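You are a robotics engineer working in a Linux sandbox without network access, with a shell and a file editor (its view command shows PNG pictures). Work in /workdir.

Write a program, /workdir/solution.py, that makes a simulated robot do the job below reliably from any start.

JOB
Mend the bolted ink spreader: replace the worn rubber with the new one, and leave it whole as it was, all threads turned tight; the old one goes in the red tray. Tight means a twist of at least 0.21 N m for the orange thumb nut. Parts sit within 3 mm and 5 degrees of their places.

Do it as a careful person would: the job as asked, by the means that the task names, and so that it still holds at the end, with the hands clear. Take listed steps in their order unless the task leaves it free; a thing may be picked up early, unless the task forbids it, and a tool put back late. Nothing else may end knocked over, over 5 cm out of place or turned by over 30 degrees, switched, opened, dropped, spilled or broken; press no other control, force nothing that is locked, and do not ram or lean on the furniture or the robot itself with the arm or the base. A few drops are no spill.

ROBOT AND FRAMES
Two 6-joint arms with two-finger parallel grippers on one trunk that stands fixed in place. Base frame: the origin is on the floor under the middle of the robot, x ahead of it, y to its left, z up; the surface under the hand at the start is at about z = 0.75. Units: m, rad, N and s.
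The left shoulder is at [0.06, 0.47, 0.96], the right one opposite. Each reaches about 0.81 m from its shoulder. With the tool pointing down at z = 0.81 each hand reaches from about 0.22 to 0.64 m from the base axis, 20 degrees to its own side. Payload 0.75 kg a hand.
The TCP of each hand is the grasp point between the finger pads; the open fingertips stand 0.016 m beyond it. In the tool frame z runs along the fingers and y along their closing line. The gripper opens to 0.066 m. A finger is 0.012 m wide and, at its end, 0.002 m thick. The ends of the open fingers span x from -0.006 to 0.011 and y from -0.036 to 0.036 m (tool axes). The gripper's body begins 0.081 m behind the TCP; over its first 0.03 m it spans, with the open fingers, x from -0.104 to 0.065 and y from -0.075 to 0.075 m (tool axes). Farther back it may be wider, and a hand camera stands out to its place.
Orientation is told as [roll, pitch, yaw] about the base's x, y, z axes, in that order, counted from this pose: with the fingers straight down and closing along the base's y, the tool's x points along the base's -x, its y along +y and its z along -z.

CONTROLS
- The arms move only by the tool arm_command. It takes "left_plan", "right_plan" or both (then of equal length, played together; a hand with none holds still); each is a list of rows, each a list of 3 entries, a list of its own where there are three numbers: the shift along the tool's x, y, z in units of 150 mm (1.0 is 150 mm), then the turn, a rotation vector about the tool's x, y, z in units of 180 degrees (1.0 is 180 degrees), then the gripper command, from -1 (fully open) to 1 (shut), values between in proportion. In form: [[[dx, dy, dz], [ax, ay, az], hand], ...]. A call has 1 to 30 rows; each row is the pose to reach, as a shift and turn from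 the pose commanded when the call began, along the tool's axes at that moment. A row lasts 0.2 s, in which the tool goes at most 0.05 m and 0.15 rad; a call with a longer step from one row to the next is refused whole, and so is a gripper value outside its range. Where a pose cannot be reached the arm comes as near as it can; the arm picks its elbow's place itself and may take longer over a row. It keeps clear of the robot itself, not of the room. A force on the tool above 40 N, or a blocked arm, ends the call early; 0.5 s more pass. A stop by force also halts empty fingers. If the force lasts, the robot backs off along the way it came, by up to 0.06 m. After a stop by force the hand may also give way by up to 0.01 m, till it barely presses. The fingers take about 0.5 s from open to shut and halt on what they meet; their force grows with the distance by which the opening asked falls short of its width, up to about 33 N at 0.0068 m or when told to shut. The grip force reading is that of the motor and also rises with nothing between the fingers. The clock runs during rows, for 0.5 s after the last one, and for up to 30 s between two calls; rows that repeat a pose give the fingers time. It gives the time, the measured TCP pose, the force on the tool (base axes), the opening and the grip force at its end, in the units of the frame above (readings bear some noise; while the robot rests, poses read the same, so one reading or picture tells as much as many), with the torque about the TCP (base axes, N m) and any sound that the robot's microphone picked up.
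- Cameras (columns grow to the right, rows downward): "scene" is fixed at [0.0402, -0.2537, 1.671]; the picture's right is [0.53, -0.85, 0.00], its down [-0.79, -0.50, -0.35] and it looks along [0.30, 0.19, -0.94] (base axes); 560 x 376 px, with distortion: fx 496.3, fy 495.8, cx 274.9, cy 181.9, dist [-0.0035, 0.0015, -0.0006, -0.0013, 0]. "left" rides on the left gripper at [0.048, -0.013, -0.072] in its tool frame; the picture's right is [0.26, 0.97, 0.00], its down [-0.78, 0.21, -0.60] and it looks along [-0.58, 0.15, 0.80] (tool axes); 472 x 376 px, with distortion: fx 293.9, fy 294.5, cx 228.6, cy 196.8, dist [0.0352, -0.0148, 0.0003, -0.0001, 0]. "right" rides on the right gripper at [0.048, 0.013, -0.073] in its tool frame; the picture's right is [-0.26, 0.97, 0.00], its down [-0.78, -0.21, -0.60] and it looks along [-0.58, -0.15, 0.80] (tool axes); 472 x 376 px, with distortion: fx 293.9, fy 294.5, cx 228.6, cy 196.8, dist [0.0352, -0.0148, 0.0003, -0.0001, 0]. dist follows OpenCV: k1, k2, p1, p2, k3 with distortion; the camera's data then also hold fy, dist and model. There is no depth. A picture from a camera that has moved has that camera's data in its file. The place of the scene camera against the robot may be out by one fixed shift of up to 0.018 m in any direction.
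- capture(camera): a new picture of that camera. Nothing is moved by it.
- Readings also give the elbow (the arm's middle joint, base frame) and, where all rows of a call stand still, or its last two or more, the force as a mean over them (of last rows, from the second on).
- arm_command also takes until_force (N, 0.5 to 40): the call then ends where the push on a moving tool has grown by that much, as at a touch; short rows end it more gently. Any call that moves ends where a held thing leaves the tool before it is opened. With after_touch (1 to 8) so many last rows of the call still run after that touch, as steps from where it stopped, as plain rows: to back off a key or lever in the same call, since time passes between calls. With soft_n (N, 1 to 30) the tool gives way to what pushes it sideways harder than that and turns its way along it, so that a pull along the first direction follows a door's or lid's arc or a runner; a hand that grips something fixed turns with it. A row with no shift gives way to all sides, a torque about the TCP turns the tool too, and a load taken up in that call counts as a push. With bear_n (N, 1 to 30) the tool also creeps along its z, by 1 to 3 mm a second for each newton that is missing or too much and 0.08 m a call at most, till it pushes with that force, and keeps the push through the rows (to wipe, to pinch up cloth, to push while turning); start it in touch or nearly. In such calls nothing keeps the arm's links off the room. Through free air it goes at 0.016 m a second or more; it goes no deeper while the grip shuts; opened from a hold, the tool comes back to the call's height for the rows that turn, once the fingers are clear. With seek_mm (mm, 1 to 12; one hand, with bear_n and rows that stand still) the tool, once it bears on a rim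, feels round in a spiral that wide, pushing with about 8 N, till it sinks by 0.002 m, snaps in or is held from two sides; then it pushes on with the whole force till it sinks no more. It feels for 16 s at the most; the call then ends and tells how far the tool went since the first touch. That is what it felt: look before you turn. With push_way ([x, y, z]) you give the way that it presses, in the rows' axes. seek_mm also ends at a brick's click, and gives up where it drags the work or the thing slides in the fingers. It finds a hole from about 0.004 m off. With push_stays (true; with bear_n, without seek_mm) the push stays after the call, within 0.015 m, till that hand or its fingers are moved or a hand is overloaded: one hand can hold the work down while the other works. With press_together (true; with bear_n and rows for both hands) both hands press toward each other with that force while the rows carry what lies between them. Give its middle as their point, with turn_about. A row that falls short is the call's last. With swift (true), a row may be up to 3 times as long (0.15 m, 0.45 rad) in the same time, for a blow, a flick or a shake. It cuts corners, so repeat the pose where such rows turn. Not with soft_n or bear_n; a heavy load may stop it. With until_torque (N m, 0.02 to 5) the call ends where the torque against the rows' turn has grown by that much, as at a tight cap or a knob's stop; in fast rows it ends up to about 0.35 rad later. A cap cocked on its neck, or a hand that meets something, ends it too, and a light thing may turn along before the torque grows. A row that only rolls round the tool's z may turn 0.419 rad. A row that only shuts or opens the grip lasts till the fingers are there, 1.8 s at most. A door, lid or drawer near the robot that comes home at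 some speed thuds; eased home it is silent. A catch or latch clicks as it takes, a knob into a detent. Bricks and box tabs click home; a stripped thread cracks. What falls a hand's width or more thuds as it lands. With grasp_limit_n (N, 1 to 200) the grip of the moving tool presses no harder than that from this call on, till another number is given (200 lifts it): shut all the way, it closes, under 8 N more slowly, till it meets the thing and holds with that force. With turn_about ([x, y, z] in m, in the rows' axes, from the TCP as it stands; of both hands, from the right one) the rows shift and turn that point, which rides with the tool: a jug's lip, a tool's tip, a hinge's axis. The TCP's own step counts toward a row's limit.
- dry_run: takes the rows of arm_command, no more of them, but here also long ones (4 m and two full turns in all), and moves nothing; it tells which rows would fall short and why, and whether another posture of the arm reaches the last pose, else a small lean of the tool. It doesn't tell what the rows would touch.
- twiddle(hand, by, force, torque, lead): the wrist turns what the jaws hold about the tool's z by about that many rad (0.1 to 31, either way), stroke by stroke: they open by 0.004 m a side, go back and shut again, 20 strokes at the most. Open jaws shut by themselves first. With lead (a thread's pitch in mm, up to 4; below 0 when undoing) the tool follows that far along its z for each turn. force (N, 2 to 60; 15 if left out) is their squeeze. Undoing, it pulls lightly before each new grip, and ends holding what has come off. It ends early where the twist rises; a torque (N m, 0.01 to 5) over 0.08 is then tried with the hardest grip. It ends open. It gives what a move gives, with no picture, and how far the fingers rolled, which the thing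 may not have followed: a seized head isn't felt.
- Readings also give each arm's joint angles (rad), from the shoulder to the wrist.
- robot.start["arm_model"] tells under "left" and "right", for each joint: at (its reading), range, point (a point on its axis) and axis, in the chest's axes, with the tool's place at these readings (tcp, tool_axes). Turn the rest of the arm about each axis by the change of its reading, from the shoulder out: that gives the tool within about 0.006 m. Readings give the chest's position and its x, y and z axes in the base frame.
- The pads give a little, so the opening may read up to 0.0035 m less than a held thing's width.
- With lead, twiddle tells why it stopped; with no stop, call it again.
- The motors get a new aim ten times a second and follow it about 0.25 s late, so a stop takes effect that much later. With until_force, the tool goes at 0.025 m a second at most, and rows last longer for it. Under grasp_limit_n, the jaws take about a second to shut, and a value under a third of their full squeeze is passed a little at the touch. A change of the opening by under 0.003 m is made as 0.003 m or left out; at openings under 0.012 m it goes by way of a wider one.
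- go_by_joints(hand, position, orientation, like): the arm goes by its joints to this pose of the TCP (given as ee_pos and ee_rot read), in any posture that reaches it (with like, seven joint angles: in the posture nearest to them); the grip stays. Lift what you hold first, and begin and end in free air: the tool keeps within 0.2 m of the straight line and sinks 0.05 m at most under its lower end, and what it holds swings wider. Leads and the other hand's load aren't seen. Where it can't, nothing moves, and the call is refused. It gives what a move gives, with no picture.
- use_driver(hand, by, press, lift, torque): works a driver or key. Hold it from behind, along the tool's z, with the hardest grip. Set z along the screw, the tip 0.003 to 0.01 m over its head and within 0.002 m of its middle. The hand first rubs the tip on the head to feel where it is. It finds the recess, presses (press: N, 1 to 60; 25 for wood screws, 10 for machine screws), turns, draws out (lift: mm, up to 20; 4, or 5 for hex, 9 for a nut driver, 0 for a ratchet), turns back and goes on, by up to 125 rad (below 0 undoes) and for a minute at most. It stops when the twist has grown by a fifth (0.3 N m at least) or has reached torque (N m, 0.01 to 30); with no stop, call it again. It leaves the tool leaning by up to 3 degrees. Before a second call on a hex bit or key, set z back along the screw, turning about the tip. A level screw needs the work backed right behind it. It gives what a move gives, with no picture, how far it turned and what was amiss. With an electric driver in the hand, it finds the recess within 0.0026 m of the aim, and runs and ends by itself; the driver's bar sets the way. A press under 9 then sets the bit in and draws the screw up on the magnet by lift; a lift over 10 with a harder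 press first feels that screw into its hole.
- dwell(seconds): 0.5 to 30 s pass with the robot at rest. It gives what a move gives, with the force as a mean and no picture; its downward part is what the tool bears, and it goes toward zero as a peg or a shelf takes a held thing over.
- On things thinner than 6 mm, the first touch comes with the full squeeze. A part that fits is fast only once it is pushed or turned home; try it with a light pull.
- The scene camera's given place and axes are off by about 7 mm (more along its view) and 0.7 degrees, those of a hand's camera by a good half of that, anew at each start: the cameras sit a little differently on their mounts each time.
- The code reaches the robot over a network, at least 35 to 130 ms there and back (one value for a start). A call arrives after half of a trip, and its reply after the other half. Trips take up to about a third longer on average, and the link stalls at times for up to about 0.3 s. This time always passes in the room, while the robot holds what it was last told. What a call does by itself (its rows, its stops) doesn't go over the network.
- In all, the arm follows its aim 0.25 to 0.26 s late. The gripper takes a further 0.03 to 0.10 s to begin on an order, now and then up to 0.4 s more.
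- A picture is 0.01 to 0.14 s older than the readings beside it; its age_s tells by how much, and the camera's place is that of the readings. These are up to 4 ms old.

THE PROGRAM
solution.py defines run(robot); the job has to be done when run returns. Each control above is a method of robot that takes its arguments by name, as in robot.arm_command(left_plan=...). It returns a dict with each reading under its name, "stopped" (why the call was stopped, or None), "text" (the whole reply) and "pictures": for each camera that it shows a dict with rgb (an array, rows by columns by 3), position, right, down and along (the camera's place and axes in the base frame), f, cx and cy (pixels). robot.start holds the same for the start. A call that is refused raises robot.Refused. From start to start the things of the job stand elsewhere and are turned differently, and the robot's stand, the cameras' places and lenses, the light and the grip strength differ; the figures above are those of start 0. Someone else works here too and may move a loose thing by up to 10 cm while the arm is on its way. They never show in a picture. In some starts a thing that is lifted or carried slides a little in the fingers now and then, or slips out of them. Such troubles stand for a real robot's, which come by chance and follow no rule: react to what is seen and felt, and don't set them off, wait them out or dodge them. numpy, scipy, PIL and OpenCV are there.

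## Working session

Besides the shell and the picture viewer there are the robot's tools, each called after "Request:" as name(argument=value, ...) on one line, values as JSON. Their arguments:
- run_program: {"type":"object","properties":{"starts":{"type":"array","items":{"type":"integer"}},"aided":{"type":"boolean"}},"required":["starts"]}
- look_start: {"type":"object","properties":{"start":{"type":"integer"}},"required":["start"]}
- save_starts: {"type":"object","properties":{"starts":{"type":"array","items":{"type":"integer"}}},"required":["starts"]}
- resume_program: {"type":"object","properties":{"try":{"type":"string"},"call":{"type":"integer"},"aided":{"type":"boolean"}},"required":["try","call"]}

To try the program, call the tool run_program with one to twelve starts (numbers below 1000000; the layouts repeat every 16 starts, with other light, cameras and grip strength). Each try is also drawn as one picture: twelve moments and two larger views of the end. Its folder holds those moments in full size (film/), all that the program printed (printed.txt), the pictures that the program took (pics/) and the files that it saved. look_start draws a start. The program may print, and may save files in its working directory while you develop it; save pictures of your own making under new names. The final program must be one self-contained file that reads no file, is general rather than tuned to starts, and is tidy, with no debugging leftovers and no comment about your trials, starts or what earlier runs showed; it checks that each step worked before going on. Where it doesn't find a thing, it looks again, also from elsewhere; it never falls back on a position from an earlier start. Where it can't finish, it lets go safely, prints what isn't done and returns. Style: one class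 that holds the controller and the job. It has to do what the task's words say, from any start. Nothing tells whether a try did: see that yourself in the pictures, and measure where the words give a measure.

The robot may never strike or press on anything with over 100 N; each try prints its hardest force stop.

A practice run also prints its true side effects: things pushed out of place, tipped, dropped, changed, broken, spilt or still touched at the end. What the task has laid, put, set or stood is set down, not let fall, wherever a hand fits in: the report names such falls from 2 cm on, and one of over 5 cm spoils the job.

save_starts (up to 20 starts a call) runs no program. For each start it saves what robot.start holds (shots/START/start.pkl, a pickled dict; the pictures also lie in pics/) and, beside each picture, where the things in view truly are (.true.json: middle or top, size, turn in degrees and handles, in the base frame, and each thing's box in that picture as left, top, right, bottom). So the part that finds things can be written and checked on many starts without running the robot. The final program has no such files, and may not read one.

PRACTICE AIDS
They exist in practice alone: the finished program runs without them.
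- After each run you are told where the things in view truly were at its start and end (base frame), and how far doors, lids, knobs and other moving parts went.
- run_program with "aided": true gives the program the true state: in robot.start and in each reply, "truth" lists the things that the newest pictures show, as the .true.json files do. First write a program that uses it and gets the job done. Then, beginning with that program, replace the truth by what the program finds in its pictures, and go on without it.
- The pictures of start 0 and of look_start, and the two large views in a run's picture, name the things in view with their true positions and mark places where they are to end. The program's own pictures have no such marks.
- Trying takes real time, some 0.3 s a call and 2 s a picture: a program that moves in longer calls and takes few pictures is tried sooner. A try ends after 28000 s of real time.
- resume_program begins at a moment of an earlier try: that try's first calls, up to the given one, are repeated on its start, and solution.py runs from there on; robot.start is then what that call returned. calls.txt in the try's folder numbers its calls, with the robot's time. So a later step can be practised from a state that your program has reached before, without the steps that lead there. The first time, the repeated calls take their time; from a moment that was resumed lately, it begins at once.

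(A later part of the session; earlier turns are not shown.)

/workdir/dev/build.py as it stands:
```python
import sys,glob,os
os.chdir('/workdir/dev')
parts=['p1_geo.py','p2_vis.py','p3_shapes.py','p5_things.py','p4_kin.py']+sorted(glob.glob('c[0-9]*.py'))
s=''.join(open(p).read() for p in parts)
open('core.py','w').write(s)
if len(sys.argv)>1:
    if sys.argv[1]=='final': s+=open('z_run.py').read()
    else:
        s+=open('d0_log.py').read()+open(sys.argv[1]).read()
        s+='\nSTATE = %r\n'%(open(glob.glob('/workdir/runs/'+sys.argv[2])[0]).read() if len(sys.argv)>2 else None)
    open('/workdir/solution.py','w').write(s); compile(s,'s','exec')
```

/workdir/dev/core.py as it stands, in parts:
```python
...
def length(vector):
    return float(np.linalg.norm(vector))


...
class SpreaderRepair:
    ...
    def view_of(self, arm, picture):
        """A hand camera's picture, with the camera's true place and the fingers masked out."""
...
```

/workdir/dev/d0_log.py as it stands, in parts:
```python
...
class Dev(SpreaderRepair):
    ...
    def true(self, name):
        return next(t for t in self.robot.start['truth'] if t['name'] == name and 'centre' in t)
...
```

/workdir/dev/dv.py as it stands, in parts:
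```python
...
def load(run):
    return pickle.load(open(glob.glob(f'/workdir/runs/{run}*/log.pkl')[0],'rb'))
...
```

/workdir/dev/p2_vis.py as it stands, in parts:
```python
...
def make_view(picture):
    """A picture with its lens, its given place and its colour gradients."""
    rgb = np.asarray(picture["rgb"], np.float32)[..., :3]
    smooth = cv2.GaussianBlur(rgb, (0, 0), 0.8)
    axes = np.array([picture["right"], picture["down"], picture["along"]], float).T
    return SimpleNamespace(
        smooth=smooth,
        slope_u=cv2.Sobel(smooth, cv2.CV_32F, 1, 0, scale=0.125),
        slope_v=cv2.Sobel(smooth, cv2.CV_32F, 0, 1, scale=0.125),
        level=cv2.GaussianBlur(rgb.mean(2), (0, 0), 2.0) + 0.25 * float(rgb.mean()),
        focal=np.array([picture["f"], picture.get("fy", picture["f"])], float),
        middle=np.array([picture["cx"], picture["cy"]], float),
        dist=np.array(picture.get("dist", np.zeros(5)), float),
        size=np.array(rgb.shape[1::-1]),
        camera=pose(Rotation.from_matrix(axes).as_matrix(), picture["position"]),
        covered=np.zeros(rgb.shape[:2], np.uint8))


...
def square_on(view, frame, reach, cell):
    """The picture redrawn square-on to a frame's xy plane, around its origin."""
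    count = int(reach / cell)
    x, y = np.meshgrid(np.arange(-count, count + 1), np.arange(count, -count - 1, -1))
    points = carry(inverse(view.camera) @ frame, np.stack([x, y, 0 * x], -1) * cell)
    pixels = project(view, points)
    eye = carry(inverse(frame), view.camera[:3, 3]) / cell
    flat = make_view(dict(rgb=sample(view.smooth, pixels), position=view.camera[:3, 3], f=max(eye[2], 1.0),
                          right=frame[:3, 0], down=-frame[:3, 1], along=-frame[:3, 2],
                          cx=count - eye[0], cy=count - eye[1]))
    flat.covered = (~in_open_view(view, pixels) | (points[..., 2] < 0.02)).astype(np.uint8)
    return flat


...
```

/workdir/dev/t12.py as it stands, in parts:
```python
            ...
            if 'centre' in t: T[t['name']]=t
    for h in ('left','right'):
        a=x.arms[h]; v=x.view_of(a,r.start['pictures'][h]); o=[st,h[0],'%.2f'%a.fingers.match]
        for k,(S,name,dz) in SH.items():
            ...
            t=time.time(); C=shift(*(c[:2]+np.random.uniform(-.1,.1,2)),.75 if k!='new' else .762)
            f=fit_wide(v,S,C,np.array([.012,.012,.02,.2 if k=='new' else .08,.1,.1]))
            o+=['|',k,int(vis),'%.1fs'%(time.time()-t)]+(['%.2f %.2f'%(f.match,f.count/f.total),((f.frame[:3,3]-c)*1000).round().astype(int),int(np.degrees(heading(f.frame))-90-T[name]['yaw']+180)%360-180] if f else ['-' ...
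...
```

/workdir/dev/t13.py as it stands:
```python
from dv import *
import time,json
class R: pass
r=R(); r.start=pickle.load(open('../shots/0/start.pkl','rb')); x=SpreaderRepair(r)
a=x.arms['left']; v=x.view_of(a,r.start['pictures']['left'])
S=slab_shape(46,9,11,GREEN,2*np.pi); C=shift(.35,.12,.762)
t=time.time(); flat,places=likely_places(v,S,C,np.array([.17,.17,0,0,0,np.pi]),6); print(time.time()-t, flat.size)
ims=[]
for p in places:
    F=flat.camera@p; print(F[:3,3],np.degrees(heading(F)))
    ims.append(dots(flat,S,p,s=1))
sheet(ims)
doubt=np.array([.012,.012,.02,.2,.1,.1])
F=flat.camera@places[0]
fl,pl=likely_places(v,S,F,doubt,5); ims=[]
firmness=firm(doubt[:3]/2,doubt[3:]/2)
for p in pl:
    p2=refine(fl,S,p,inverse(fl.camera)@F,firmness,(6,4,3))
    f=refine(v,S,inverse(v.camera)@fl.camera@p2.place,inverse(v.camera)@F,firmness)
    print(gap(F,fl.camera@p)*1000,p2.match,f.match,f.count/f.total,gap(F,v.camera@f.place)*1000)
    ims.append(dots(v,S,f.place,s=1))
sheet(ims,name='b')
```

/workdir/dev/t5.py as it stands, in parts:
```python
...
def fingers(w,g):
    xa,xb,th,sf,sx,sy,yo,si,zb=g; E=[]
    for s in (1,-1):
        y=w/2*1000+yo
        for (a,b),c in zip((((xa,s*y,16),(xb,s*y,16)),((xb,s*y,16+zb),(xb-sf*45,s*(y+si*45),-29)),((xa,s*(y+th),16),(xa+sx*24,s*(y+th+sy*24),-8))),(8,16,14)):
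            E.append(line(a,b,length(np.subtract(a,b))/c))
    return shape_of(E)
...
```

View /workdir/v/a.png

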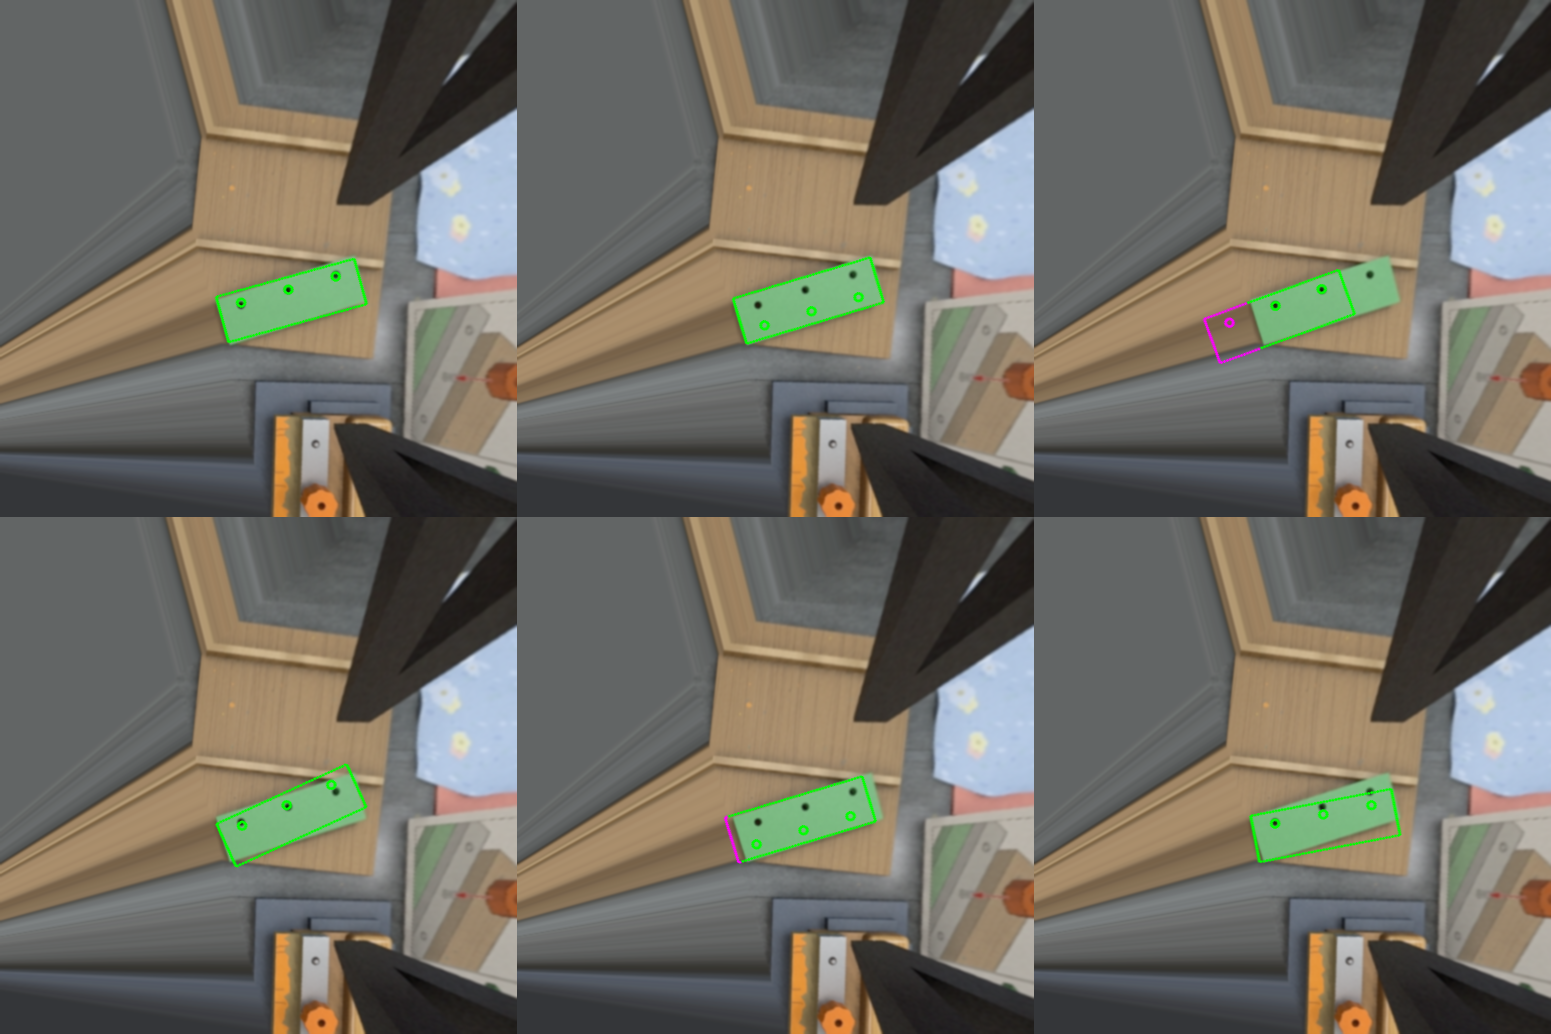

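```bash
cd /workdir/dev; sed -i 's/cx=count - eye\[0\], cy=count - eye\[1\]/cx=count + eye[0], cy=count - eye[1]/' p2_vis.py; python3 build.py; python3 t13.py; (python3 t12.py 0 8 > /tmp/a.txt &  python3 t12.py 8 16 > /tmp/b.txt; wait); cat /tmp/a.txt /tmp/b.txt
```

```text
0.3726325035095215 [517 517]
[0.38 0.08 0.76] 110.00789666511805
[0.38 0.08 0.76] -73.33859777674537
[0.38 0.08 0.76] 100.84057194302488
[0.34 0.06 0.76] 110.00789666511805
[0.34 0.07 0.76] 105.42423430407148
[0.38 0.08 0.76] -73.33859777674537
[  0.     1.96   0.     0.     0.   -80.  ] 0.9235602422304223 0.9479545252280696 0.9479545252280696 [  0.71   1.24   0.95 -18.49 -81.84 -40.22]
[   2.07   -4.14  -15.98 -199.89    8.    -79.73] 0.9237911039183044 0.947917644249109 0.947917644249109 [  0.71   1.24   0.95 -18.51 -81.86 -40.22]
[   0.     -0.      0.   -199.89    8.    -79.73] 0.9235818105802671 0.9479221317331133 0.9479221317331133 [  0.71   1.24   0.95 -18.5  -81.86 -40.22]
[ -1.84   5.53  15.98 200.     0.     0.  ] 0.9227542022814411 0.9479389373020225 0.9479389373020225 [  0.71   1.24   0.95 -18.49 -81.85 -40.22]
[-1.84  5.53 15.98  0.    0.    0.  ] 0.9226592842261413 0.9479209964090406 0.9479209964090406 [  0.71   1.24   0.95 -18.49 -81.85 -40.22]
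0 l 0.96 | spreader 1 1.0s 0.97 0.59 [-9  7 -4] -2 | new 1 1.0s 0.95 0.95 [-4  8 -1] -2 | tray 0 0.5s -
0 r 0.95 | spreader 0 0.9s 0.92 0.35 [ 6 10  5] -1 | new 0 0.9s - | tray 1 0.6s 1.00 0.69 [ 4  6 -9] 89
1 l 0.98 | spreader 1 1.0s - | new 1 1.0s 0.93 0.93 [  5 -15  -2] 4 | tray 0 0.5s -
1 r 0.95 | spreader 0 1.0s 0.91 0.72 [-5  2  0] 3 | new 0 0.7s - | tray 1 0.6s 0.99 0.99 [ 14  -4 -39] 92
2 l 0.96 | spreader 0 0.9s - | new 0 0.8s - | tray 0 0.3s -
2 r 0.95 | spreader 1 1.1s 0.88 0.74 [ 7 12  3] 1 | new 0 0.5s - | tray 1 0.6s 0.98 0.93 [18 14 -4] -88
3 l 0.96 | spreader 0 0.9s - | new 0 0.8s - | tray 0 0.5s -
3 r 0.98 | spreader 1 1.0s 0.91 0.66 [  5 -11  -6] -1 | new 0 0.9s - | tray 1 0.6s 1.00 0.70 [  8 -14  -6] -91
4 l 0.94 | spreader 1 1.0s - | new 1 1.0s 0.92 0.92 [20 -8 -2] 2 | tray 0 0.5s -
4 r 0.95 | spreader 1 1.0s 0.91 0.82 [  7 -31 -10] -3 | new 0 0.7s - | tray 1 0.6s 0.96 0.87 [  1 -35 -30] 88
5 l 0.98 | spreader 1 0.9s 0.96 0.41 [ -7 -23  13] 3 | new 1 1.0s 0.93 0.93 [-22 -20  -9] 2 | tray 0 0.3s -
5 r 0.95 | spreader 1 1.0s 0.93 0.85 [-14  -8  -4] -2 | new 0 0.8s - | tray 1 0.6s 0.99 0.87 [-11 -10 -20] 89
6 l 0.95 | spreader 0 0.9s 0.92 0.32 [16 -6  3] 0 | new 1 1.0s 0.90 0.84 [10 -7 -2] 1 | tray 0 0.5s -
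6 r 0.96 | spreader 1 0.9s 0.89 0.45 [-5 -2  0] -1 | new 0 0.8s - | tray 1 0.6s 0.99 0.70 [  1  -2 -14] -89
7 l 0.94 | spreader 1 1.0s - | new 1 1.0s 0.93 0.93 [  1 -16  -2] 1 | tray 0 0.3s -
7 r 0.92 | spreader 0 1.0s - | new 0 0.9s - | tray 1 0.6s 0.99 0.99 [  0   7 -12] -90
8 l 0.98 | spreader 1 0.9s - | new 0 0.9s 0.97 0.41 [ 2 11  5] -3 | tray 0 0.5s -
8 r 0.93 | spreader 1 1.0s 0.87 0.74 [-3  4  4] -3 | new 0 0.5s - | tray 1 0.6s 0.99 0.78 [-12   7  -2] 88
9 l 0.94 | spreader 0 1.0s 0.91 0.58 [ 2  4 -2] -3 | new 1 1.0s 0.91 0.91 [10  3  2] -3 | tray 0 0.5s -
9 r 0.87 | spreader 0 0.9s 0.77 0.44 [ 161 -150  -39] -2 | new 0 0.5s - | tray 0 0.5s -
10 l 0.95 | spreader 1 0.9s - | new 0 1.0s 0.92 0.72 [-12   8  -7] 0 | tray 0 0.3s -
10 r 0.95 | spreader 1 1.0s 0.93 0.60 [10  2  3] 0 | new 0 0.8s - | tray 1 0.6s 0.99 0.83 [12  2 -3] -90
11 l 0.94 | spreader 0 0.9s 0.87 0.37 [-8 14 -8] 0 | new 1 1.0s 0.92 0.92 [-12  15  -7] 0 | tray 0 0.5s -
11 r 0.97 | spreader 0 1.0s 0.90 0.61 [  4 -34 -11] 3 | new 0 0.9s - | tray 1 0.6s 0.99 0.73 [ 17 -34   6] 93
12 l 0.97 | spreader 1 0.9s 0.90 0.43 [ 3 16 -8] -1 | new 1 1.0s 0.90 0.81 [ 6 16  5] -2 | tray 0 0.5s -
12 r 0.97 | spreader 0 1.0s - | new 0 0.5s - | tray 1 0.5s 1.00 0.45 [-12  14 -10] -93
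13 l 0.96 | spreader 1 0.9s - | new 1 1.0s 0.86 0.83 [19 10  6] -8 | tray 0 0.3s -
13 r 0.73 | spreader 0 0.9s - | new 0 0.8s - | tray 1 0.5s 1.00 0.57 [  4   6 -13] -90
14 l 0.98 | spreader 0 0.9s - | new 0 0.9s 0.94 0.53 [ -1 -10  -9] -1 | tray 0 0.5s -
14 r 0.98 | spreader 0 1.0s - | new 0 0.5s - | tray 0 0.5s -
15 l 0.94 | spreader 1 1.0s - | new 1 0.9s 0.94 0.69 [ 2 -1  2] 5 | tray 0 0.5s -
15 r 0.92 | spreader 1 1.0s 0.92 0.69 [-21   7  -3] 0 | new 0 0.8s - | tray 1 0.6s 0.99 0.99 [-20   8 -17] 90
```

```bash
cd /workdir/dev; python3 - <<'E'
s=open('p2_vis.py').read()
s=s.replace("covered=np.zeros(rgb.shape[:2], np.uint8))","covered=np.zeros(rgb.shape[:2], np.uint8), joints=None)")
open('p2_vis.py','w').write(s)
s=open('t12.py').read()
s=s.replace("for h in ('left','right'):","for h in ('scene',):").replace("a=x.arms[h]; v=x.view_of(a,r.start['pictures'][h]); o=[st,h[0],'%.2f'%a.fingers.match]","v=make_view(r.start['pictures'][h]); o=[st]").replace("np.array([.012,.012,.02,.2 if k=='new' else .08,.1,.1])","np.array([.012,.012,.02,.2 if k=='new' else .03,.03,.1])")
open('t14.py','w').write(s)
E
python3 build.py; (python3 t14.py 0 8 > /tmp/a.txt &  python3 t14.py 8 16 > /tmp/b.txt; wait); cat /tmp/a.txt /tmp/b.txt;  python3 -c "
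import cv2,numpy as np
ims=[cv2.resize(cv2.imread(f'../shots/{s}/pics/000_scene.png'),(480,322),interpolation=cv2.INTER_AREA) for s in range(16)]
cv2.imwrite('../v/a.png',np.vstack([np.hstack(ims[i:i+4]) for i in range(0,16,4)]))
"
```

```text
0 | spreader 1 0.9s 0.88 0.88 [9 9 4] -1 | new 1 0.9s 0.86 0.86 [9 8 6] -1 | tray 1 0.6s 0.96 0.96 [12 10 -9] 90
1 | spreader 1 0.9s - | new 1 0.9s 0.93 0.93 [-25 -28   6] 0 | tray 1 0.6s 0.94 0.94 [-17 -35   6] 90
2 | spreader 1 0.9s 0.90 0.90 [ 1 -4 16] -1 | new 1 0.9s 0.79 0.79 [ 1 -2 10] 1 | tray 1 0.5s 0.93 0.93 [  5 -10 -12] 90
3 | spreader 1 0.9s 0.87 0.87 [ -6 -12   7] 0 | new 1 0.9s 0.94 0.94 [ -5 -10   6] 0 | tray 1 0.6s 0.98 0.98 [  1 -11  -5] -91
4 | spreader 1 0.9s 0.88 0.88 [11 -2  5] -1 | new 1 0.9s 0.92 0.92 [ 7 -1 10] -1 | tray 1 0.6s 0.98 0.98 [14 -4  0] -90
5 | spreader 1 0.9s 0.89 0.89 [2 3 1] -1 | new 1 0.9s - | tray 1 0.6s 0.96 0.96 [ 1  6 -3] 90
6 | spreader 1 0.9s - | new 1 0.9s 0.95 0.95 [-19   2  -3] 0 | tray 1 0.6s -
7 | spreader 1 0.9s 0.88 0.88 [-11  23   7] 0 | new 1 0.9s 0.83 0.83 [-5 44 -2] 0 | tray 1 0.6s 0.97 0.97 [-9 26 -2] -90
8 | spreader 1 0.9s 0.91 0.91 [-26   1   6] 1 | new 1 0.9s 0.93 0.93 [-28   0  -2] 2 | tray 1 0.6s 0.77 0.77 [-43   6  27] -89
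9 | spreader 1 0.9s 0.89 0.89 [ 4  3 16] -1 | new 1 0.9s - | tray 1 0.6s 0.99 0.99 [ 6  5 -5] 89
10 | spreader 1 0.9s 0.79 0.79 [ 5 13 10] -1 | new 1 0.9s - | tray 1 0.6s -
11 | spreader 1 0.9s 0.90 0.90 [-10   7  12] 0 | new 1 0.9s 0.68 0.68 [-7 16  6] 0 | tray 1 0.6s 0.99 0.99 [-10   6   5] 90
12 | spreader 1 0.9s 0.90 0.90 [ 0 -5  9] -1 | new 1 0.9s 0.90 0.90 [ 13  12 -12] 0 | tray 1 0.6s -
13 | spreader 1 0.9s 0.70 0.70 [  4 -14   6] -1 | new 1 0.9s 0.73 0.73 [  9 -12   2] -1 | tray 1 0.5s 0.97 0.97 [ 7 -3 -9] -91
14 | spreader 1 0.9s - | new 1 0.9s 0.77 0.77 [-9 26  1] 0 | tray 1 0.6s 0.92 0.92 [-15  18   6] -90
15 | spreader 1 1.0s - | new 1 0.9s - | tray 1 0.6s -
```

View /workdir/v/a.png

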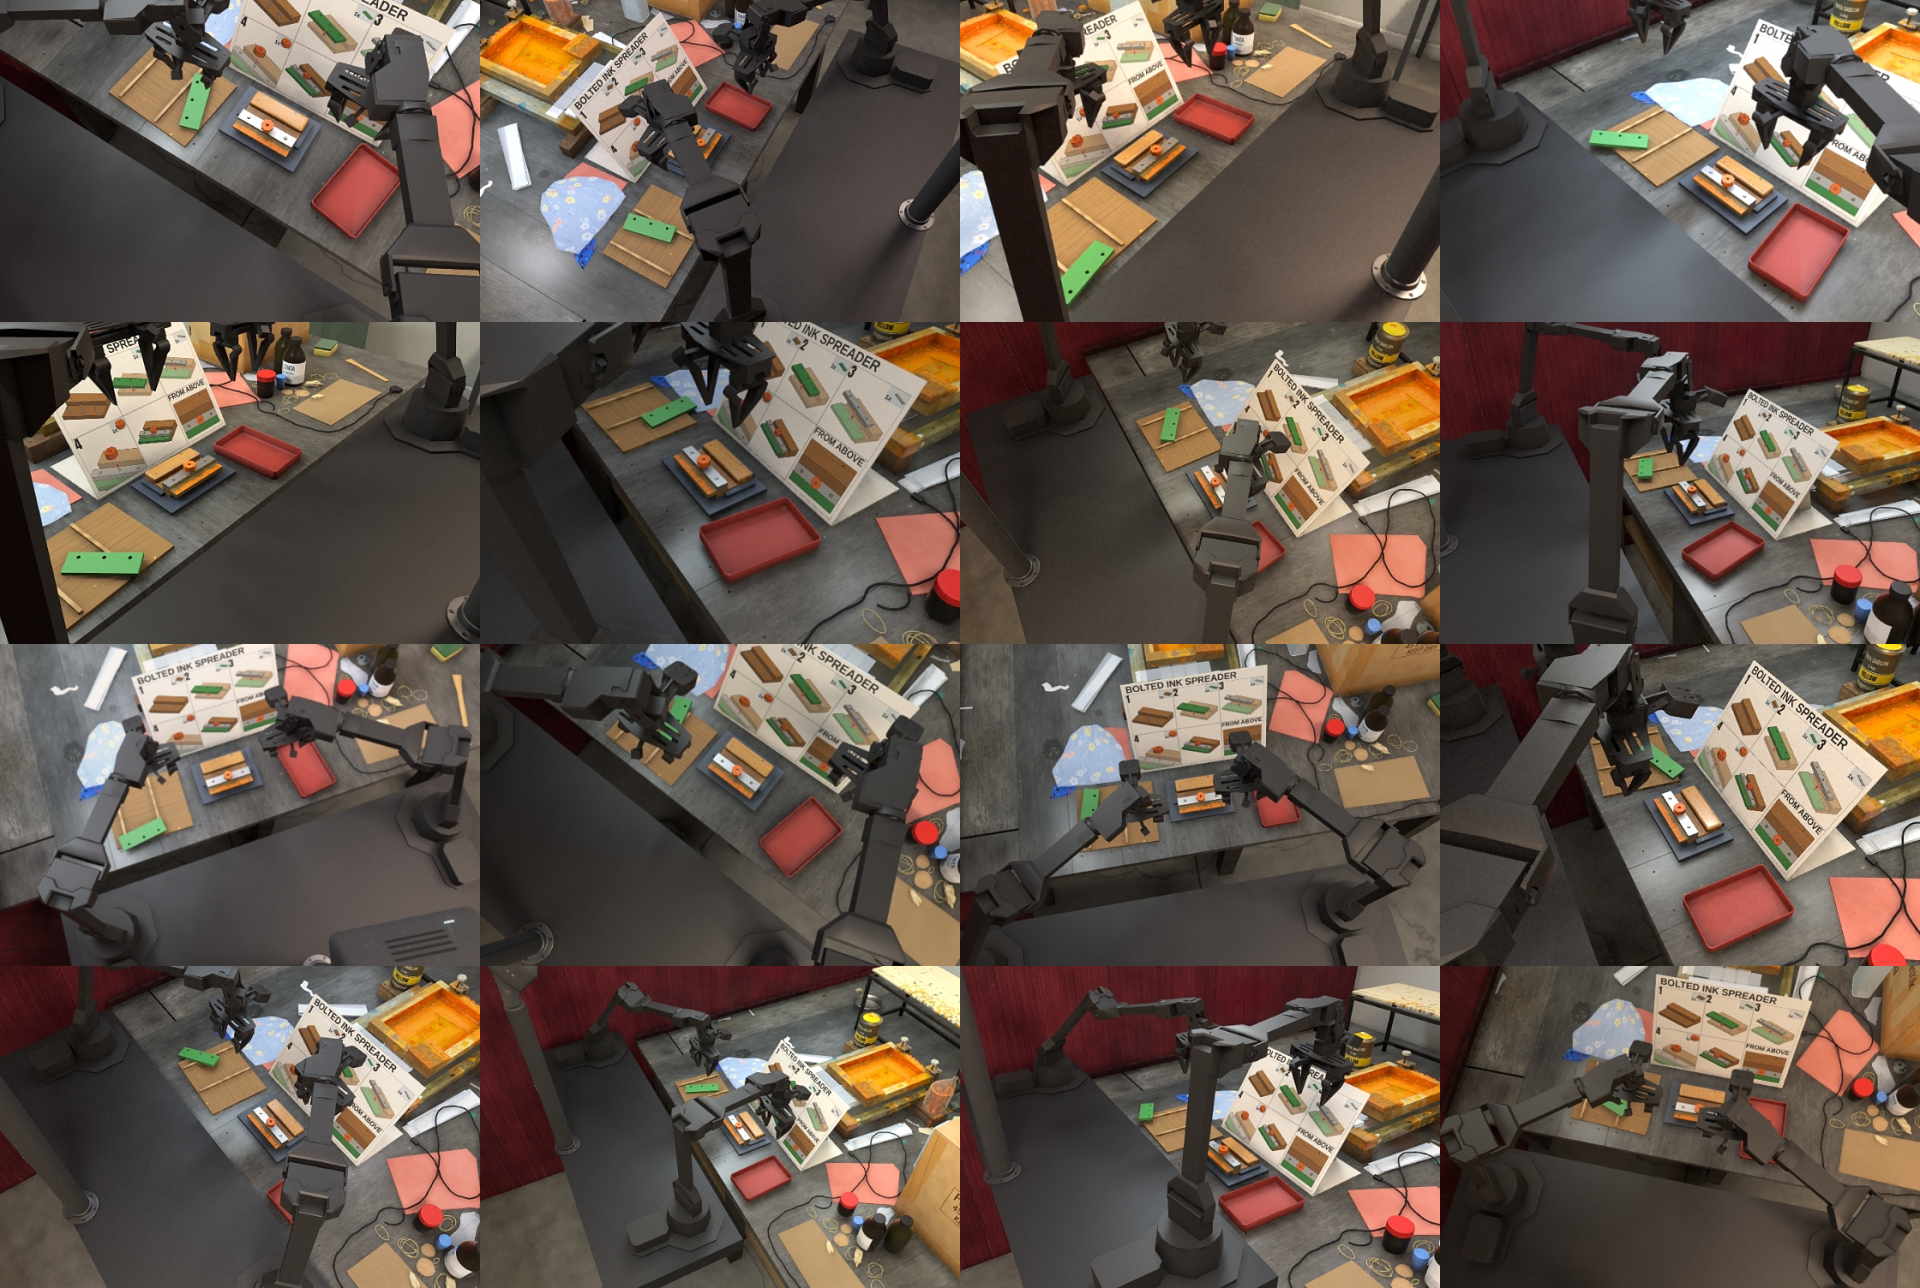

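```bash
cd /workdir/dev; cat e7.py e9.py; cat ../runs/009*/dev.txt | cut -c1-200 | head -40; cat ../runs/010*/dev.txt | cut -c1-200 | tail -42
```

```text
def experiment(x):
    arm = x.arms['right']; J = x.J
    T = J @ shift(0, 0, .067) @ DOWNWARD
    x.set_grip(arm, .044)
    x.move(arm, T); x.settle(arm, T); x.show(arm, 'settle', T); x.look(arm)
    for i in range(3):
        r = x.call('twiddle', hand=arm.side, by=-25, force=15, lead=-1.0); x.show(arm, 'twiddled', T); x.look(arm)
        x.mark('tw%d' % i)
        if x.width(arm) < .031: break
    arm.grip = 1.0
    T = shift(z=.03) @ x.tool(arm)
    x.move(arm, T, .01); x.show(arm, 'lifted', T); x.look(arm); x.mark('lifted')
def truth(x, *names):
    x.say('   truth', [(t['name'][:8], t['centre'], t['yaw'], t['tilt']) for t in x.readings['truth'] if 'centre' in t and any(n in t['name'] for n in names)])
def go(x, arm, T, tag, stride=.03, **k):
    x.move(arm, T, stride); x.settle(arm, T, **k); x.show(arm, tag, T)
def experiment(x):
    arm = x.arms['right']; J = x.J
    at = lambda a, b, c, yaw: J @ hand_pose(a * MM, b * MM, c * MM, yaw)
    h = np.pi / 2
    x.roll(arm, -h * 0 + 2.0)
    x.move(arm, at(-100, -75, 85, h)); x.look(arm)
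    go(x, arm, at(-100, -75, 19, h), 'nut down', .015, aside=2 * MM)
    x.set_grip(arm, .04); x.look(arm); truth(x, 'nut')
    x.move(arm, at(-100, -75, 90, h)); x.look(arm)
    x.move(arm, at(0, -10, 90, h)); x.look(arm)
    go(x, arm, at(0, 0, 52, h), 'at bar', .012); x.look(arm)
    x.set_grip(arm, 0, grasp_limit_n=200); x.show(arm, 'shut'); x.look(arm); truth(x, 'bar', 'handle', 'worn')
    T = at(0, 0, 82, h); x.move(arm, T, .005); x.show(arm, 'lifted', T); x.look(arm); truth(x, 'bar', 'handle', 'worn')
    x.move(arm, at(-35, 0, 85, h)); x.look(arm)
    x.move(arm, at(-100, 25, 82, h))
    go(x, arm, at(-100, 25, 18, h), 'bar down', .015, aside=2 * MM)
    x.set_grip(arm, .036); x.look(arm); truth(x, 'bar')
    x.move(arm, at(-100, 15, 90, h)); x.look(arm)
    x.set_grip(arm, .062)
    x.move(arm, at(-11, -10, 85, h)); x.look(arm)
    go(x, arm, at(-11, 0, 43, h), 'at rubber', .012); x.look(arm)
    x.set_grip(arm, 0); x.show(arm, 'shut'); x.look(arm); truth(x, 'handle', 'worn')
    T = at(-11, 0, 80, h); x.move(arm, T, .005); x.show(arm, 'lifted', T); x.look(arm); truth(x, 'handle', 'worn')
    x.mark('rubberup')
    x.move(arm, at(-55, 0, 85, h)); x.look(arm)
    x.move(arm, at(-100, 25, 80, h)); x.look(arm)
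    go(x, arm, at(-100, 25, 28, h), 'rubber down', .015, aside=2 * MM)
    x.set_grip(arm, .062); x.look(arm); truth(x, 'bar', 'worn')
    x.move(arm, at(-100, 15, 100, h)); x.look(arm); x.set_grip(arm, .066)
    x.mark('bare')
    for p in ((0, -10, 85, h), (10, -40, 130, h), (0, 0, 90, 0), (30, 0, 150, 0), (-50, 0, 80, 0), (0, 10, 85, -h), (20, 50, 120, -h), (0, 0, 100, 2.9)):
        x.move(arm, at(*p)); x.look(arm)
    truth(x, 'handle', 'jig')
[15 28s] back [-0.8  -0.31 -1.05  0.95  0.34  0.  ] q6 2.75 F [ 0.4 -0.7  0.5] M [ 0.03 -0.01 -0.01] w 38.0 0.0
[15 28s] settled [-0.8  -0.31 -1.05  0.95  0.34  0.  ] q6 2.75 F [ 0.4 -0.7  0.5] M [ 0.03 -0.01 -0.01] w 38.0 0.0
[16 29s] shut [-0.49 -0.4  -0.99  0.79 -0.89 -4.82] q6 2.75 F [2.2 0.7 1.9] M [-0.21  0.25 -0.01] w 25.0 32.9
[17 30s] break [-0.53 -0.58 -0.78  2.48  0.99 19.88] q6 2.72 F [ 0.  -1.5 -0.3] M [-0.04 -0.21 -0.09] w 25.0 32.8
[18 31s] break [-0.35 -0.63 -0.74  1.55 -0.47 55.98] q6 2.69 F [-0.1  1.1  0.5] M [ 0.    0.18 -0.15] w 25.0 32.9
[19 32s] break [-0.09 -0.66 -0.65  1.44 -1.59 96.63] q6 2.65 F [1.9 2.4 2. ] M [-0.03  0.3  -0.12] w 25.0 33.1
[20 32s] break [ -0.24  -0.69  -0.71   1.62  -0.72 136.35] q6 2.61 F [ 0.3 -0.2  0.1] M [ 0.19 -0.04 -0.12] w 25.0 33.0
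[21 33s] break [ -0.13  -0.77  -0.72   0.45  -1.79 179.92] q6 2.57 F [2.3 2.2 1.4] M [ 0.02  0.26 -0.04] w 25.0 33.1
[22 34s] break [  0.03  -0.97  -0.66   2.56  -0.04 221.84] q6 2.52 F [-1.6 -1.6  0.4] M [ 0.06 -0.2  -0.06] w 25.0 33.0
[23 34s] break [  0.31  -1.08  -0.6    1.91  -1.23 250.13] q6 2.49 F [0.3 0.8 0.2] M [ 0.06  0.17 -0.06] w 25.0 33.4
[24 35s] break [  0.14  -1.1   -0.68   0.45  -1.58 288.85] q6 2.46 F [-0.4 -0.3  0. ] M [ 0.07  0.18 -0.11] w 25.0 32.5
[25 38s] rolled 0.88 [  -0.55   -0.42    0.11   -0.04    1.8  -777.93] q6 -2.76 F [-2.6 -1.9  1.4] M [ 0.31 -0.03 -0.05] w 25.0 33.5
[26 38s]    truth [('orange t', [0.405, -0.11, 0.803], -134.0, 0), ('spreader', [0.436, -0.11, 0.783], -89.0, 0)]
[28 43s] back [ 0.28 -0.03 -0.84  3.14 -2.92 -0.  ] q6 2.74 F [1.  0.5 0.3] M [-0.03  0.07  0.01] w 38.0 0.0
[28 43s] settled [ 0.28 -0.03 -0.84  3.14 -2.92 -0.  ] q6 2.74 F [1.  0.5 0.3] M [-0.03  0.07  0.01] w 38.0 0.0
[29 45s] shut [ 0.35 -0.15 -0.85  2.87 -3.03 -3.51] q6 2.74 F [0.8 0.4 0.8] M [-0.08 -0.16 -0.01] w 25.4 12.7
[30 48s] rolled 1.75 [   0.11   -0.21   -0.42    2.33   -0.96 -804.2 ] q6 -2.74 F [-2.9 -2.5  3.2] M [ 0.21 -0.02 -0.03] w 25.4 12.6
[32 53s] back [ 0.23 -0.28 -1.29  1.57 -1.99 -0.  ] q6 2.75 F [ 0.7  0.1 -0.1] M [-0.08  0.04 -0.01] w 38.4 0.1
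[32 53s] settled [ 0.23 -0.28 -1.29  1.57 -1.99 -0.  ] q6 2.75 F [ 0.7  0.1 -0.1] M [-0.08  0.04 -0.01] w 38.4 0.1
[33 55s] shut [ 0.14 -0.01 -1.23  2.61 -1.74 -1.66] q6 2.75 F [0.3 0.  0.4] M [-0.08 -0.14  0.02] w 25.4 13.1
[34 58s] rolled 2.62 [   0.37   -0.1    -0.42    4.47    0.   -804.13] q6 -2.73 F [-1.8 -1.2  5.3] M [ 0.13  0.12 -0.02] w 25.4 12.2
[36 63s] back [ 0.35  0.05 -1.41  3.78 -2.41 -0.  ] q6 2.74 F [-1.2 -1.6  0.4] M [-0.01 -0.03 -0.01] w 38.4 0.1
[36 63s] settled [ 0.35  0.05 -1.41  3.78 -2.41 -0.  ] q6 2.74 F [-1.2 -1.6  0.4] M [-0.01 -0.03 -0.01] w 38.4 0.1
[37 65s] shut [ 0.32  0.08 -1.41  3.68 -2.54 -3.37] q6 2.74 F [-0.4 -0.4  0.5] M [-0.01 -0.04  0.1 ] w 25.4 12.3
[38 68s] rolled 3.49 [   0.5     0.01   -0.98    4.8    -1.5  -813.1 ] q6 -2.73 F [-0.6 -1.   5.5] M [ 0.16  0.16 -0.05] w 25.2 16.3
[39 68s]    truth [('orange t', [0.405, -0.11, 0.805], 89.0, 0), ('spreader', [0.436, -0.11, 0.783], -89.0, 0)]
[41 73s] back [ 0.45 -0.12 -2.4   3.48 -3.63 -0.  ] q6 2.74 F [-0.7 -0.8  0.7] M [ 0.   -0.08  0.04] w 38.2 0.0
[44 77s] settled [ 0.5  -0.32 -0.92  0.36 -1.14 -2.05] q6 2.74 F [ 0.2 -0.5 -0.4] M [ 0.   -0.05  0.  ] w 38.2 0.1
[45 79s] shut [ 0.33 -0.31 -0.63  0.68 -0.9  -2.1 ] q6 2.74 F [0.6 1.6 0. ] M [-0.07 -0.01 -0.01] w 25.6 13.0
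[46 83s] rolled 4.37 [  -0.01   -0.24    0.02   -1.28    0.18 -800.08] q6 -2.74 F [-3.2 -2.3 -0.4] M [ 0.12  0.02 -0.06] w 25.4 16.0
[48 88s] back [ 0.81  0.28 -0.1  -0.9  -2.99 -0.  ] q6 2.74 F [-0.5 -0.5 -0.4] M [-0.02 -0.03  0.  ] w 38.4 0.1
[48 88s] settled [ 0.81  0.28 -0.1  -0.9  -2.99 -0.  ] q6 2.74 F [-0.5 -0.5 -0.4] M [-0.02 -0.03  0.  ] w 38.4 0.1
[49 89s] shut [ 0.96  1.26 -0.    3.25 -4.3  -7.79] q6 2.75 F [-0.5 -0.7  1.1] M [ 0.   -0.07  0.05] w 25.4 16.2
[50 93s] rolled 5.24 [   1.59    0.91    0.64    4.21   -3.39 -801.42] q6 -2.74 F [ 0.8  0.1 -0.3] M [ 0.13  0.15 -0.03] w 25.4 16.7
[52 98s] back [ 1.37  0.52 -0.35  0.92 -4.38 -0.  ] q6 2.75 F [ 1.   0.5 -1.1] M [ 0.01  0.06 -0.03] w 38.4 0.0
[53 99s] settled [ 0.58  0.06 -0.21 -2.04 -0.94 -3.46] q6 2.75 F [ 2.   1.9 -0.5] M [-0.14  0.02  0.02] w 38.4 0.0
[54 101s] shut [ 0.72  0.89 -0.47  1.82 -2.58 -3.66] q6 2.75 F [ 1.7 -0.2  0. ] M [-0.01 -0.05  0.06] w 25.4 13.2
[55 104s] rolled 6.12 [   0.51    0.42    0.12    0.89    0.05 -786.57] q6 -2.75 F [1.9 1.3 0.5] M [-0.11  0.04  0.03] w 25.4 12.8
[56 104s]    truth [('orange t', [0.405, -0.11, 0.808], -46.0, 0), ('spreader', [0.436, -0.11, 0.783], -90.0, 0)]
[58 109s] back [ 0.67  0.8  -1.17  1.75 -2.62 -0.  ] q6 2.74 F [1.2 0.4 0.3] M [ 0.04 -0.04 -0.05] w 38.4 0.0
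[69 124s] nut down [-0.2   0.41  1.14  1.98 -1.46 -1.55] q6 -0.67 F [ 0.5  1.9 -1.4] M [-0.04 -0.01  0.02] w 25.4 12.3
[71 126s]    truth [('orange t', [0.303, -0.185, 0.758], 155.0, 0)]
[80 137s] at bar [-0.02 -0.15  0.4  -1.04  1.6   0.96] q6 -0.74 F [-1.1 -0.8 -0.4] M [ 0.04 -0.1   0.01] w 40.3 0.1
[82 138s] shut [ 399.83 -110.98  802.81] q6 -0.74 F [-1.4 -1.2 -0.3] M [-0.03  0.01  0.02] w 23.3 33.0
[83 138s]    truth [('clamp ba', [0.405, -0.11, 0.789], -90.0, 0), ('worn rub', [0.394, -0.11, 0.779], -90.0, 0), ('spreader', [0.436, -0.11, 0.783], -90.0, 0)]
[84 141s] lifted [-0.37 -1.12 -7.03 -8.15  7.98  0.89] q6 -0.74 F [ 2.7  3.  -2.3] M [-0.01  0.11 -0.03] w 23.3 32.9
[85 141s]    truth [('clamp ba', [0.404, -0.111, 0.812], -90.0, 1), ('worn rub', [0.393, -0.111, 0.779], -90.0, 0), ('spreader', [0.435, -0.111, 0.783], -90.0, 0)]
[90 148s] bar down [ 1.73 -0.98  0.62 -0.87 -1.69 -3.08] q6 -0.54 F [-0.3 -0.9  4. ] M [-0.22  0.19 -0.05] w 23.3 33.5
[92 149s]    truth [('clamp ba', [0.307, -0.086, 0.755], -90.0, 0)]
[102 162s] at rubber [ 0.02  0.01 -0.65  1.   -0.63  2.17] q6 -0.72 F [ 0.7  0.6 -0.7] M [ 0.06 -0.08  0.02] w 62.4 0.0
[104 163s] shut [ 388.46 -111.38  792.8 ] q6 -0.72 F [ 1.8  1.2 -1.2] M [-0.07  0.08 -0.02] w 43.5 32.9
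[105 163s]    truth [('worn rub', [0.393, -0.112, 0.78], -90.0, 0), ('spreader', [0.435, -0.111, 0.783], -90.0, 0)]
[106 166s] lifted [ -1.33  -2.65  -5.26 -13.61   8.74  -1.67] q6 -0.72 F [-1.  -0.5 -2. ] M [ 0.11 -0.09  0.02] w 43.5 32.7
[107 166s]    truth [('worn rub', [0.392, -0.114, 0.812], -90.0, 1), ('spreader', [0.436, -0.111, 0.783], -90.0, 0)]
[107 166s] MARK rubberup
[118 180s] rubber down [ 2.32  1.84  5.11 15.45 -8.88 -3.32] q6 -0.54 F [ 1.6 -1.3 27.5] M [-0.18  0.15  0.03] w 43.5 33.2
[120 182s]    truth [('clamp ba', [0.307, -0.085, 0.755], -90.0, 0), ('worn rub', [0.308, -0.084, 0.764], -90.0, 0)]
[123 185s] MARK bare
[140 213s]    truth [('spreader', [0.436, -0.111, 0.783], -90.0, 0), ('spreader', [0.425, -0.11, 0.762], -90.0, 0)]
```

```bash
cd /workdir/dev; cat > t15.py <<'E'
from dv import *
import json
for st in range(16):
    T={}
    for f in glob.glob(f'../shots/{st}/pics/*.true.json'):
        for t in json.load(open(f))['things']:
            if 'centre' in t: T[t['name']]=t
    s=np.array(T['clamp bar']['centre'][:2]); L=np.array([.06,.47]); Rr=np.array([.06,-.47])
    d=lambda p:'%.2f/%.2f'%(length(p-L),length(p-Rr))
    n=np.array(T['new rubber']['centre'][:2]); lf=T['spreader leaflet']
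    print(st,s,'jig',d(s),'park',d(s+(-.1,0)),'new',((n-s)*1000).round(),T['new rubber']['yaw'],T['new rubber']['tilt'],d(n),'tray',d(np.array(T['red tray']['centre'][:2])),'leaf',((np.array(lf['centre'][:2])-s)*1000).round(),lf['yaw'],lf['size'])
E
python3 t15.py; ls ../runs/010*; ls ../runs/010*/film
```

```text
0 [ 0.41 -0.11] jig 0.67/0.50 park 0.63/0.44 new [-19. 181.] 19.0 5 0.52/0.63 tray 0.89/0.36 leaf [207. -24.] -90.0 [0.42, 0.193, 0.265]
1 [0.41 0.04] jig 0.55/0.62 park 0.49/0.57 new [ -2. 288.] -170.0 8 0.37/0.87 tray 0.72/0.44 leaf [212. -29.] -91.0 [0.42, 0.193, 0.265]
2 [ 0.35 -0.01] jig 0.56/0.55 park 0.52/0.50 new [-92. 313.] 101.0 5 0.26/0.80 tray 0.76/0.37 leaf [211. -32.] -91.0 [0.42, 0.193, 0.265]
3 [0.35 0.04] jig 0.52/0.59 park 0.47/0.55 new [-62. 298.] -47.0 5 0.27/0.84 tray 0.69/0.43 leaf [230. -30.] -90.0 [0.42, 0.193, 0.265]
4 [ 0.41 -0.01] jig 0.59/0.57 park 0.54/0.52 new [-68. 278.] -141.0 6 0.34/0.79 tray 0.74/0.41 leaf [210. -34.] -88.0 [0.42, 0.193, 0.265]
5 [ 0.41 -0.11] jig 0.67/0.50 park 0.63/0.44 new [ 51. 248.] 10.0 10 0.52/0.73 tray 0.85/0.38 leaf [230. -30.] -90.0 [0.42, 0.193, 0.265]
6 [0.35 0.04] jig 0.52/0.59 park 0.47/0.55 new [-12. 288.] -124.0 0 0.32/0.85 tray 0.71/0.39 leaf [230. -30.] -90.0 [0.42, 0.193, 0.265]
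7 [0.46 0.04] jig 0.58/0.65 park 0.52/0.59 new [-59. 232.] 68.0 5 0.39/0.81 tray 0.76/0.47 leaf [230. -30.] -90.0 [0.42, 0.193, 0.265]
8 [0.41 0.04] jig 0.55/0.62 park 0.49/0.57 new [-82. 301.] 98.0 0 0.29/0.85 tray 0.74/0.41 leaf [230. -30.] -90.0 [0.42, 0.193, 0.265]
9 [ 0.41 -0.11] jig 0.67/0.50 park 0.63/0.44 new [ 19. 227.] -163.0 9 0.51/0.69 tray 0.87/0.34 leaf [221. -36.] -89.0 [0.42, 0.193, 0.265]
10 [ 0.46 -0.16] jig 0.74/0.50 park 0.70/0.43 new [ 28. 340.] 169.0 13 0.51/0.78 tray 0.94/0.38 leaf [230. -30.] -90.0 [0.42, 0.193, 0.265]
11 [ 0.46 -0.06] jig 0.66/0.57 park 0.61/0.51 new [ 45. 205.] 110.0 5 0.55/0.76 tray 0.88/0.43 leaf [230. -30.] -90.0 [0.42, 0.193, 0.265]
12 [ 0.35 -0.06] jig 0.61/0.51 park 0.56/0.45 new [-21. 360.] -63.0 12 0.32/0.82 tray 0.79/0.32 leaf [230. -30.] -90.0 [0.42, 0.193, 0.265]
13 [ 0.41 -0.16] jig 0.72/0.46 park 0.68/0.40 new [-17. 294.] -21.0 0 0.47/0.69 tray 0.91/0.32 leaf [213. -51.] -90.0 [0.42, 0.193, 0.265]
14 [ 0.35 -0.16] jig 0.70/0.43 park 0.66/0.37 new [-61. 378.] -118.0 9 0.34/0.73 tray 0.87/0.30 leaf [215. -29.] -89.0 [0.42, 0.193, 0.265]
15 [ 0.41 -0.01] jig 0.59/0.57 park 0.54/0.52 new [-14. 283.] -111.0 0 0.39/0.81 tray 0.76/0.42 leaf [230. -30.] -90.0 [0.42, 0.193, 0.265]
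calls.txt
dev.txt
film
film.png
log.pkl
pics
printed.txt
solution.py
state_bare_123.txt
state_rubberup_107.txt
00_25s.png
01_35s.png
02_55s.png
03_68s.png
04_83s.png
05_97s.png
06_117s.png
07_132s.png
08_149s.png
09_166s.png
10_197s.png
11_213s.png
```

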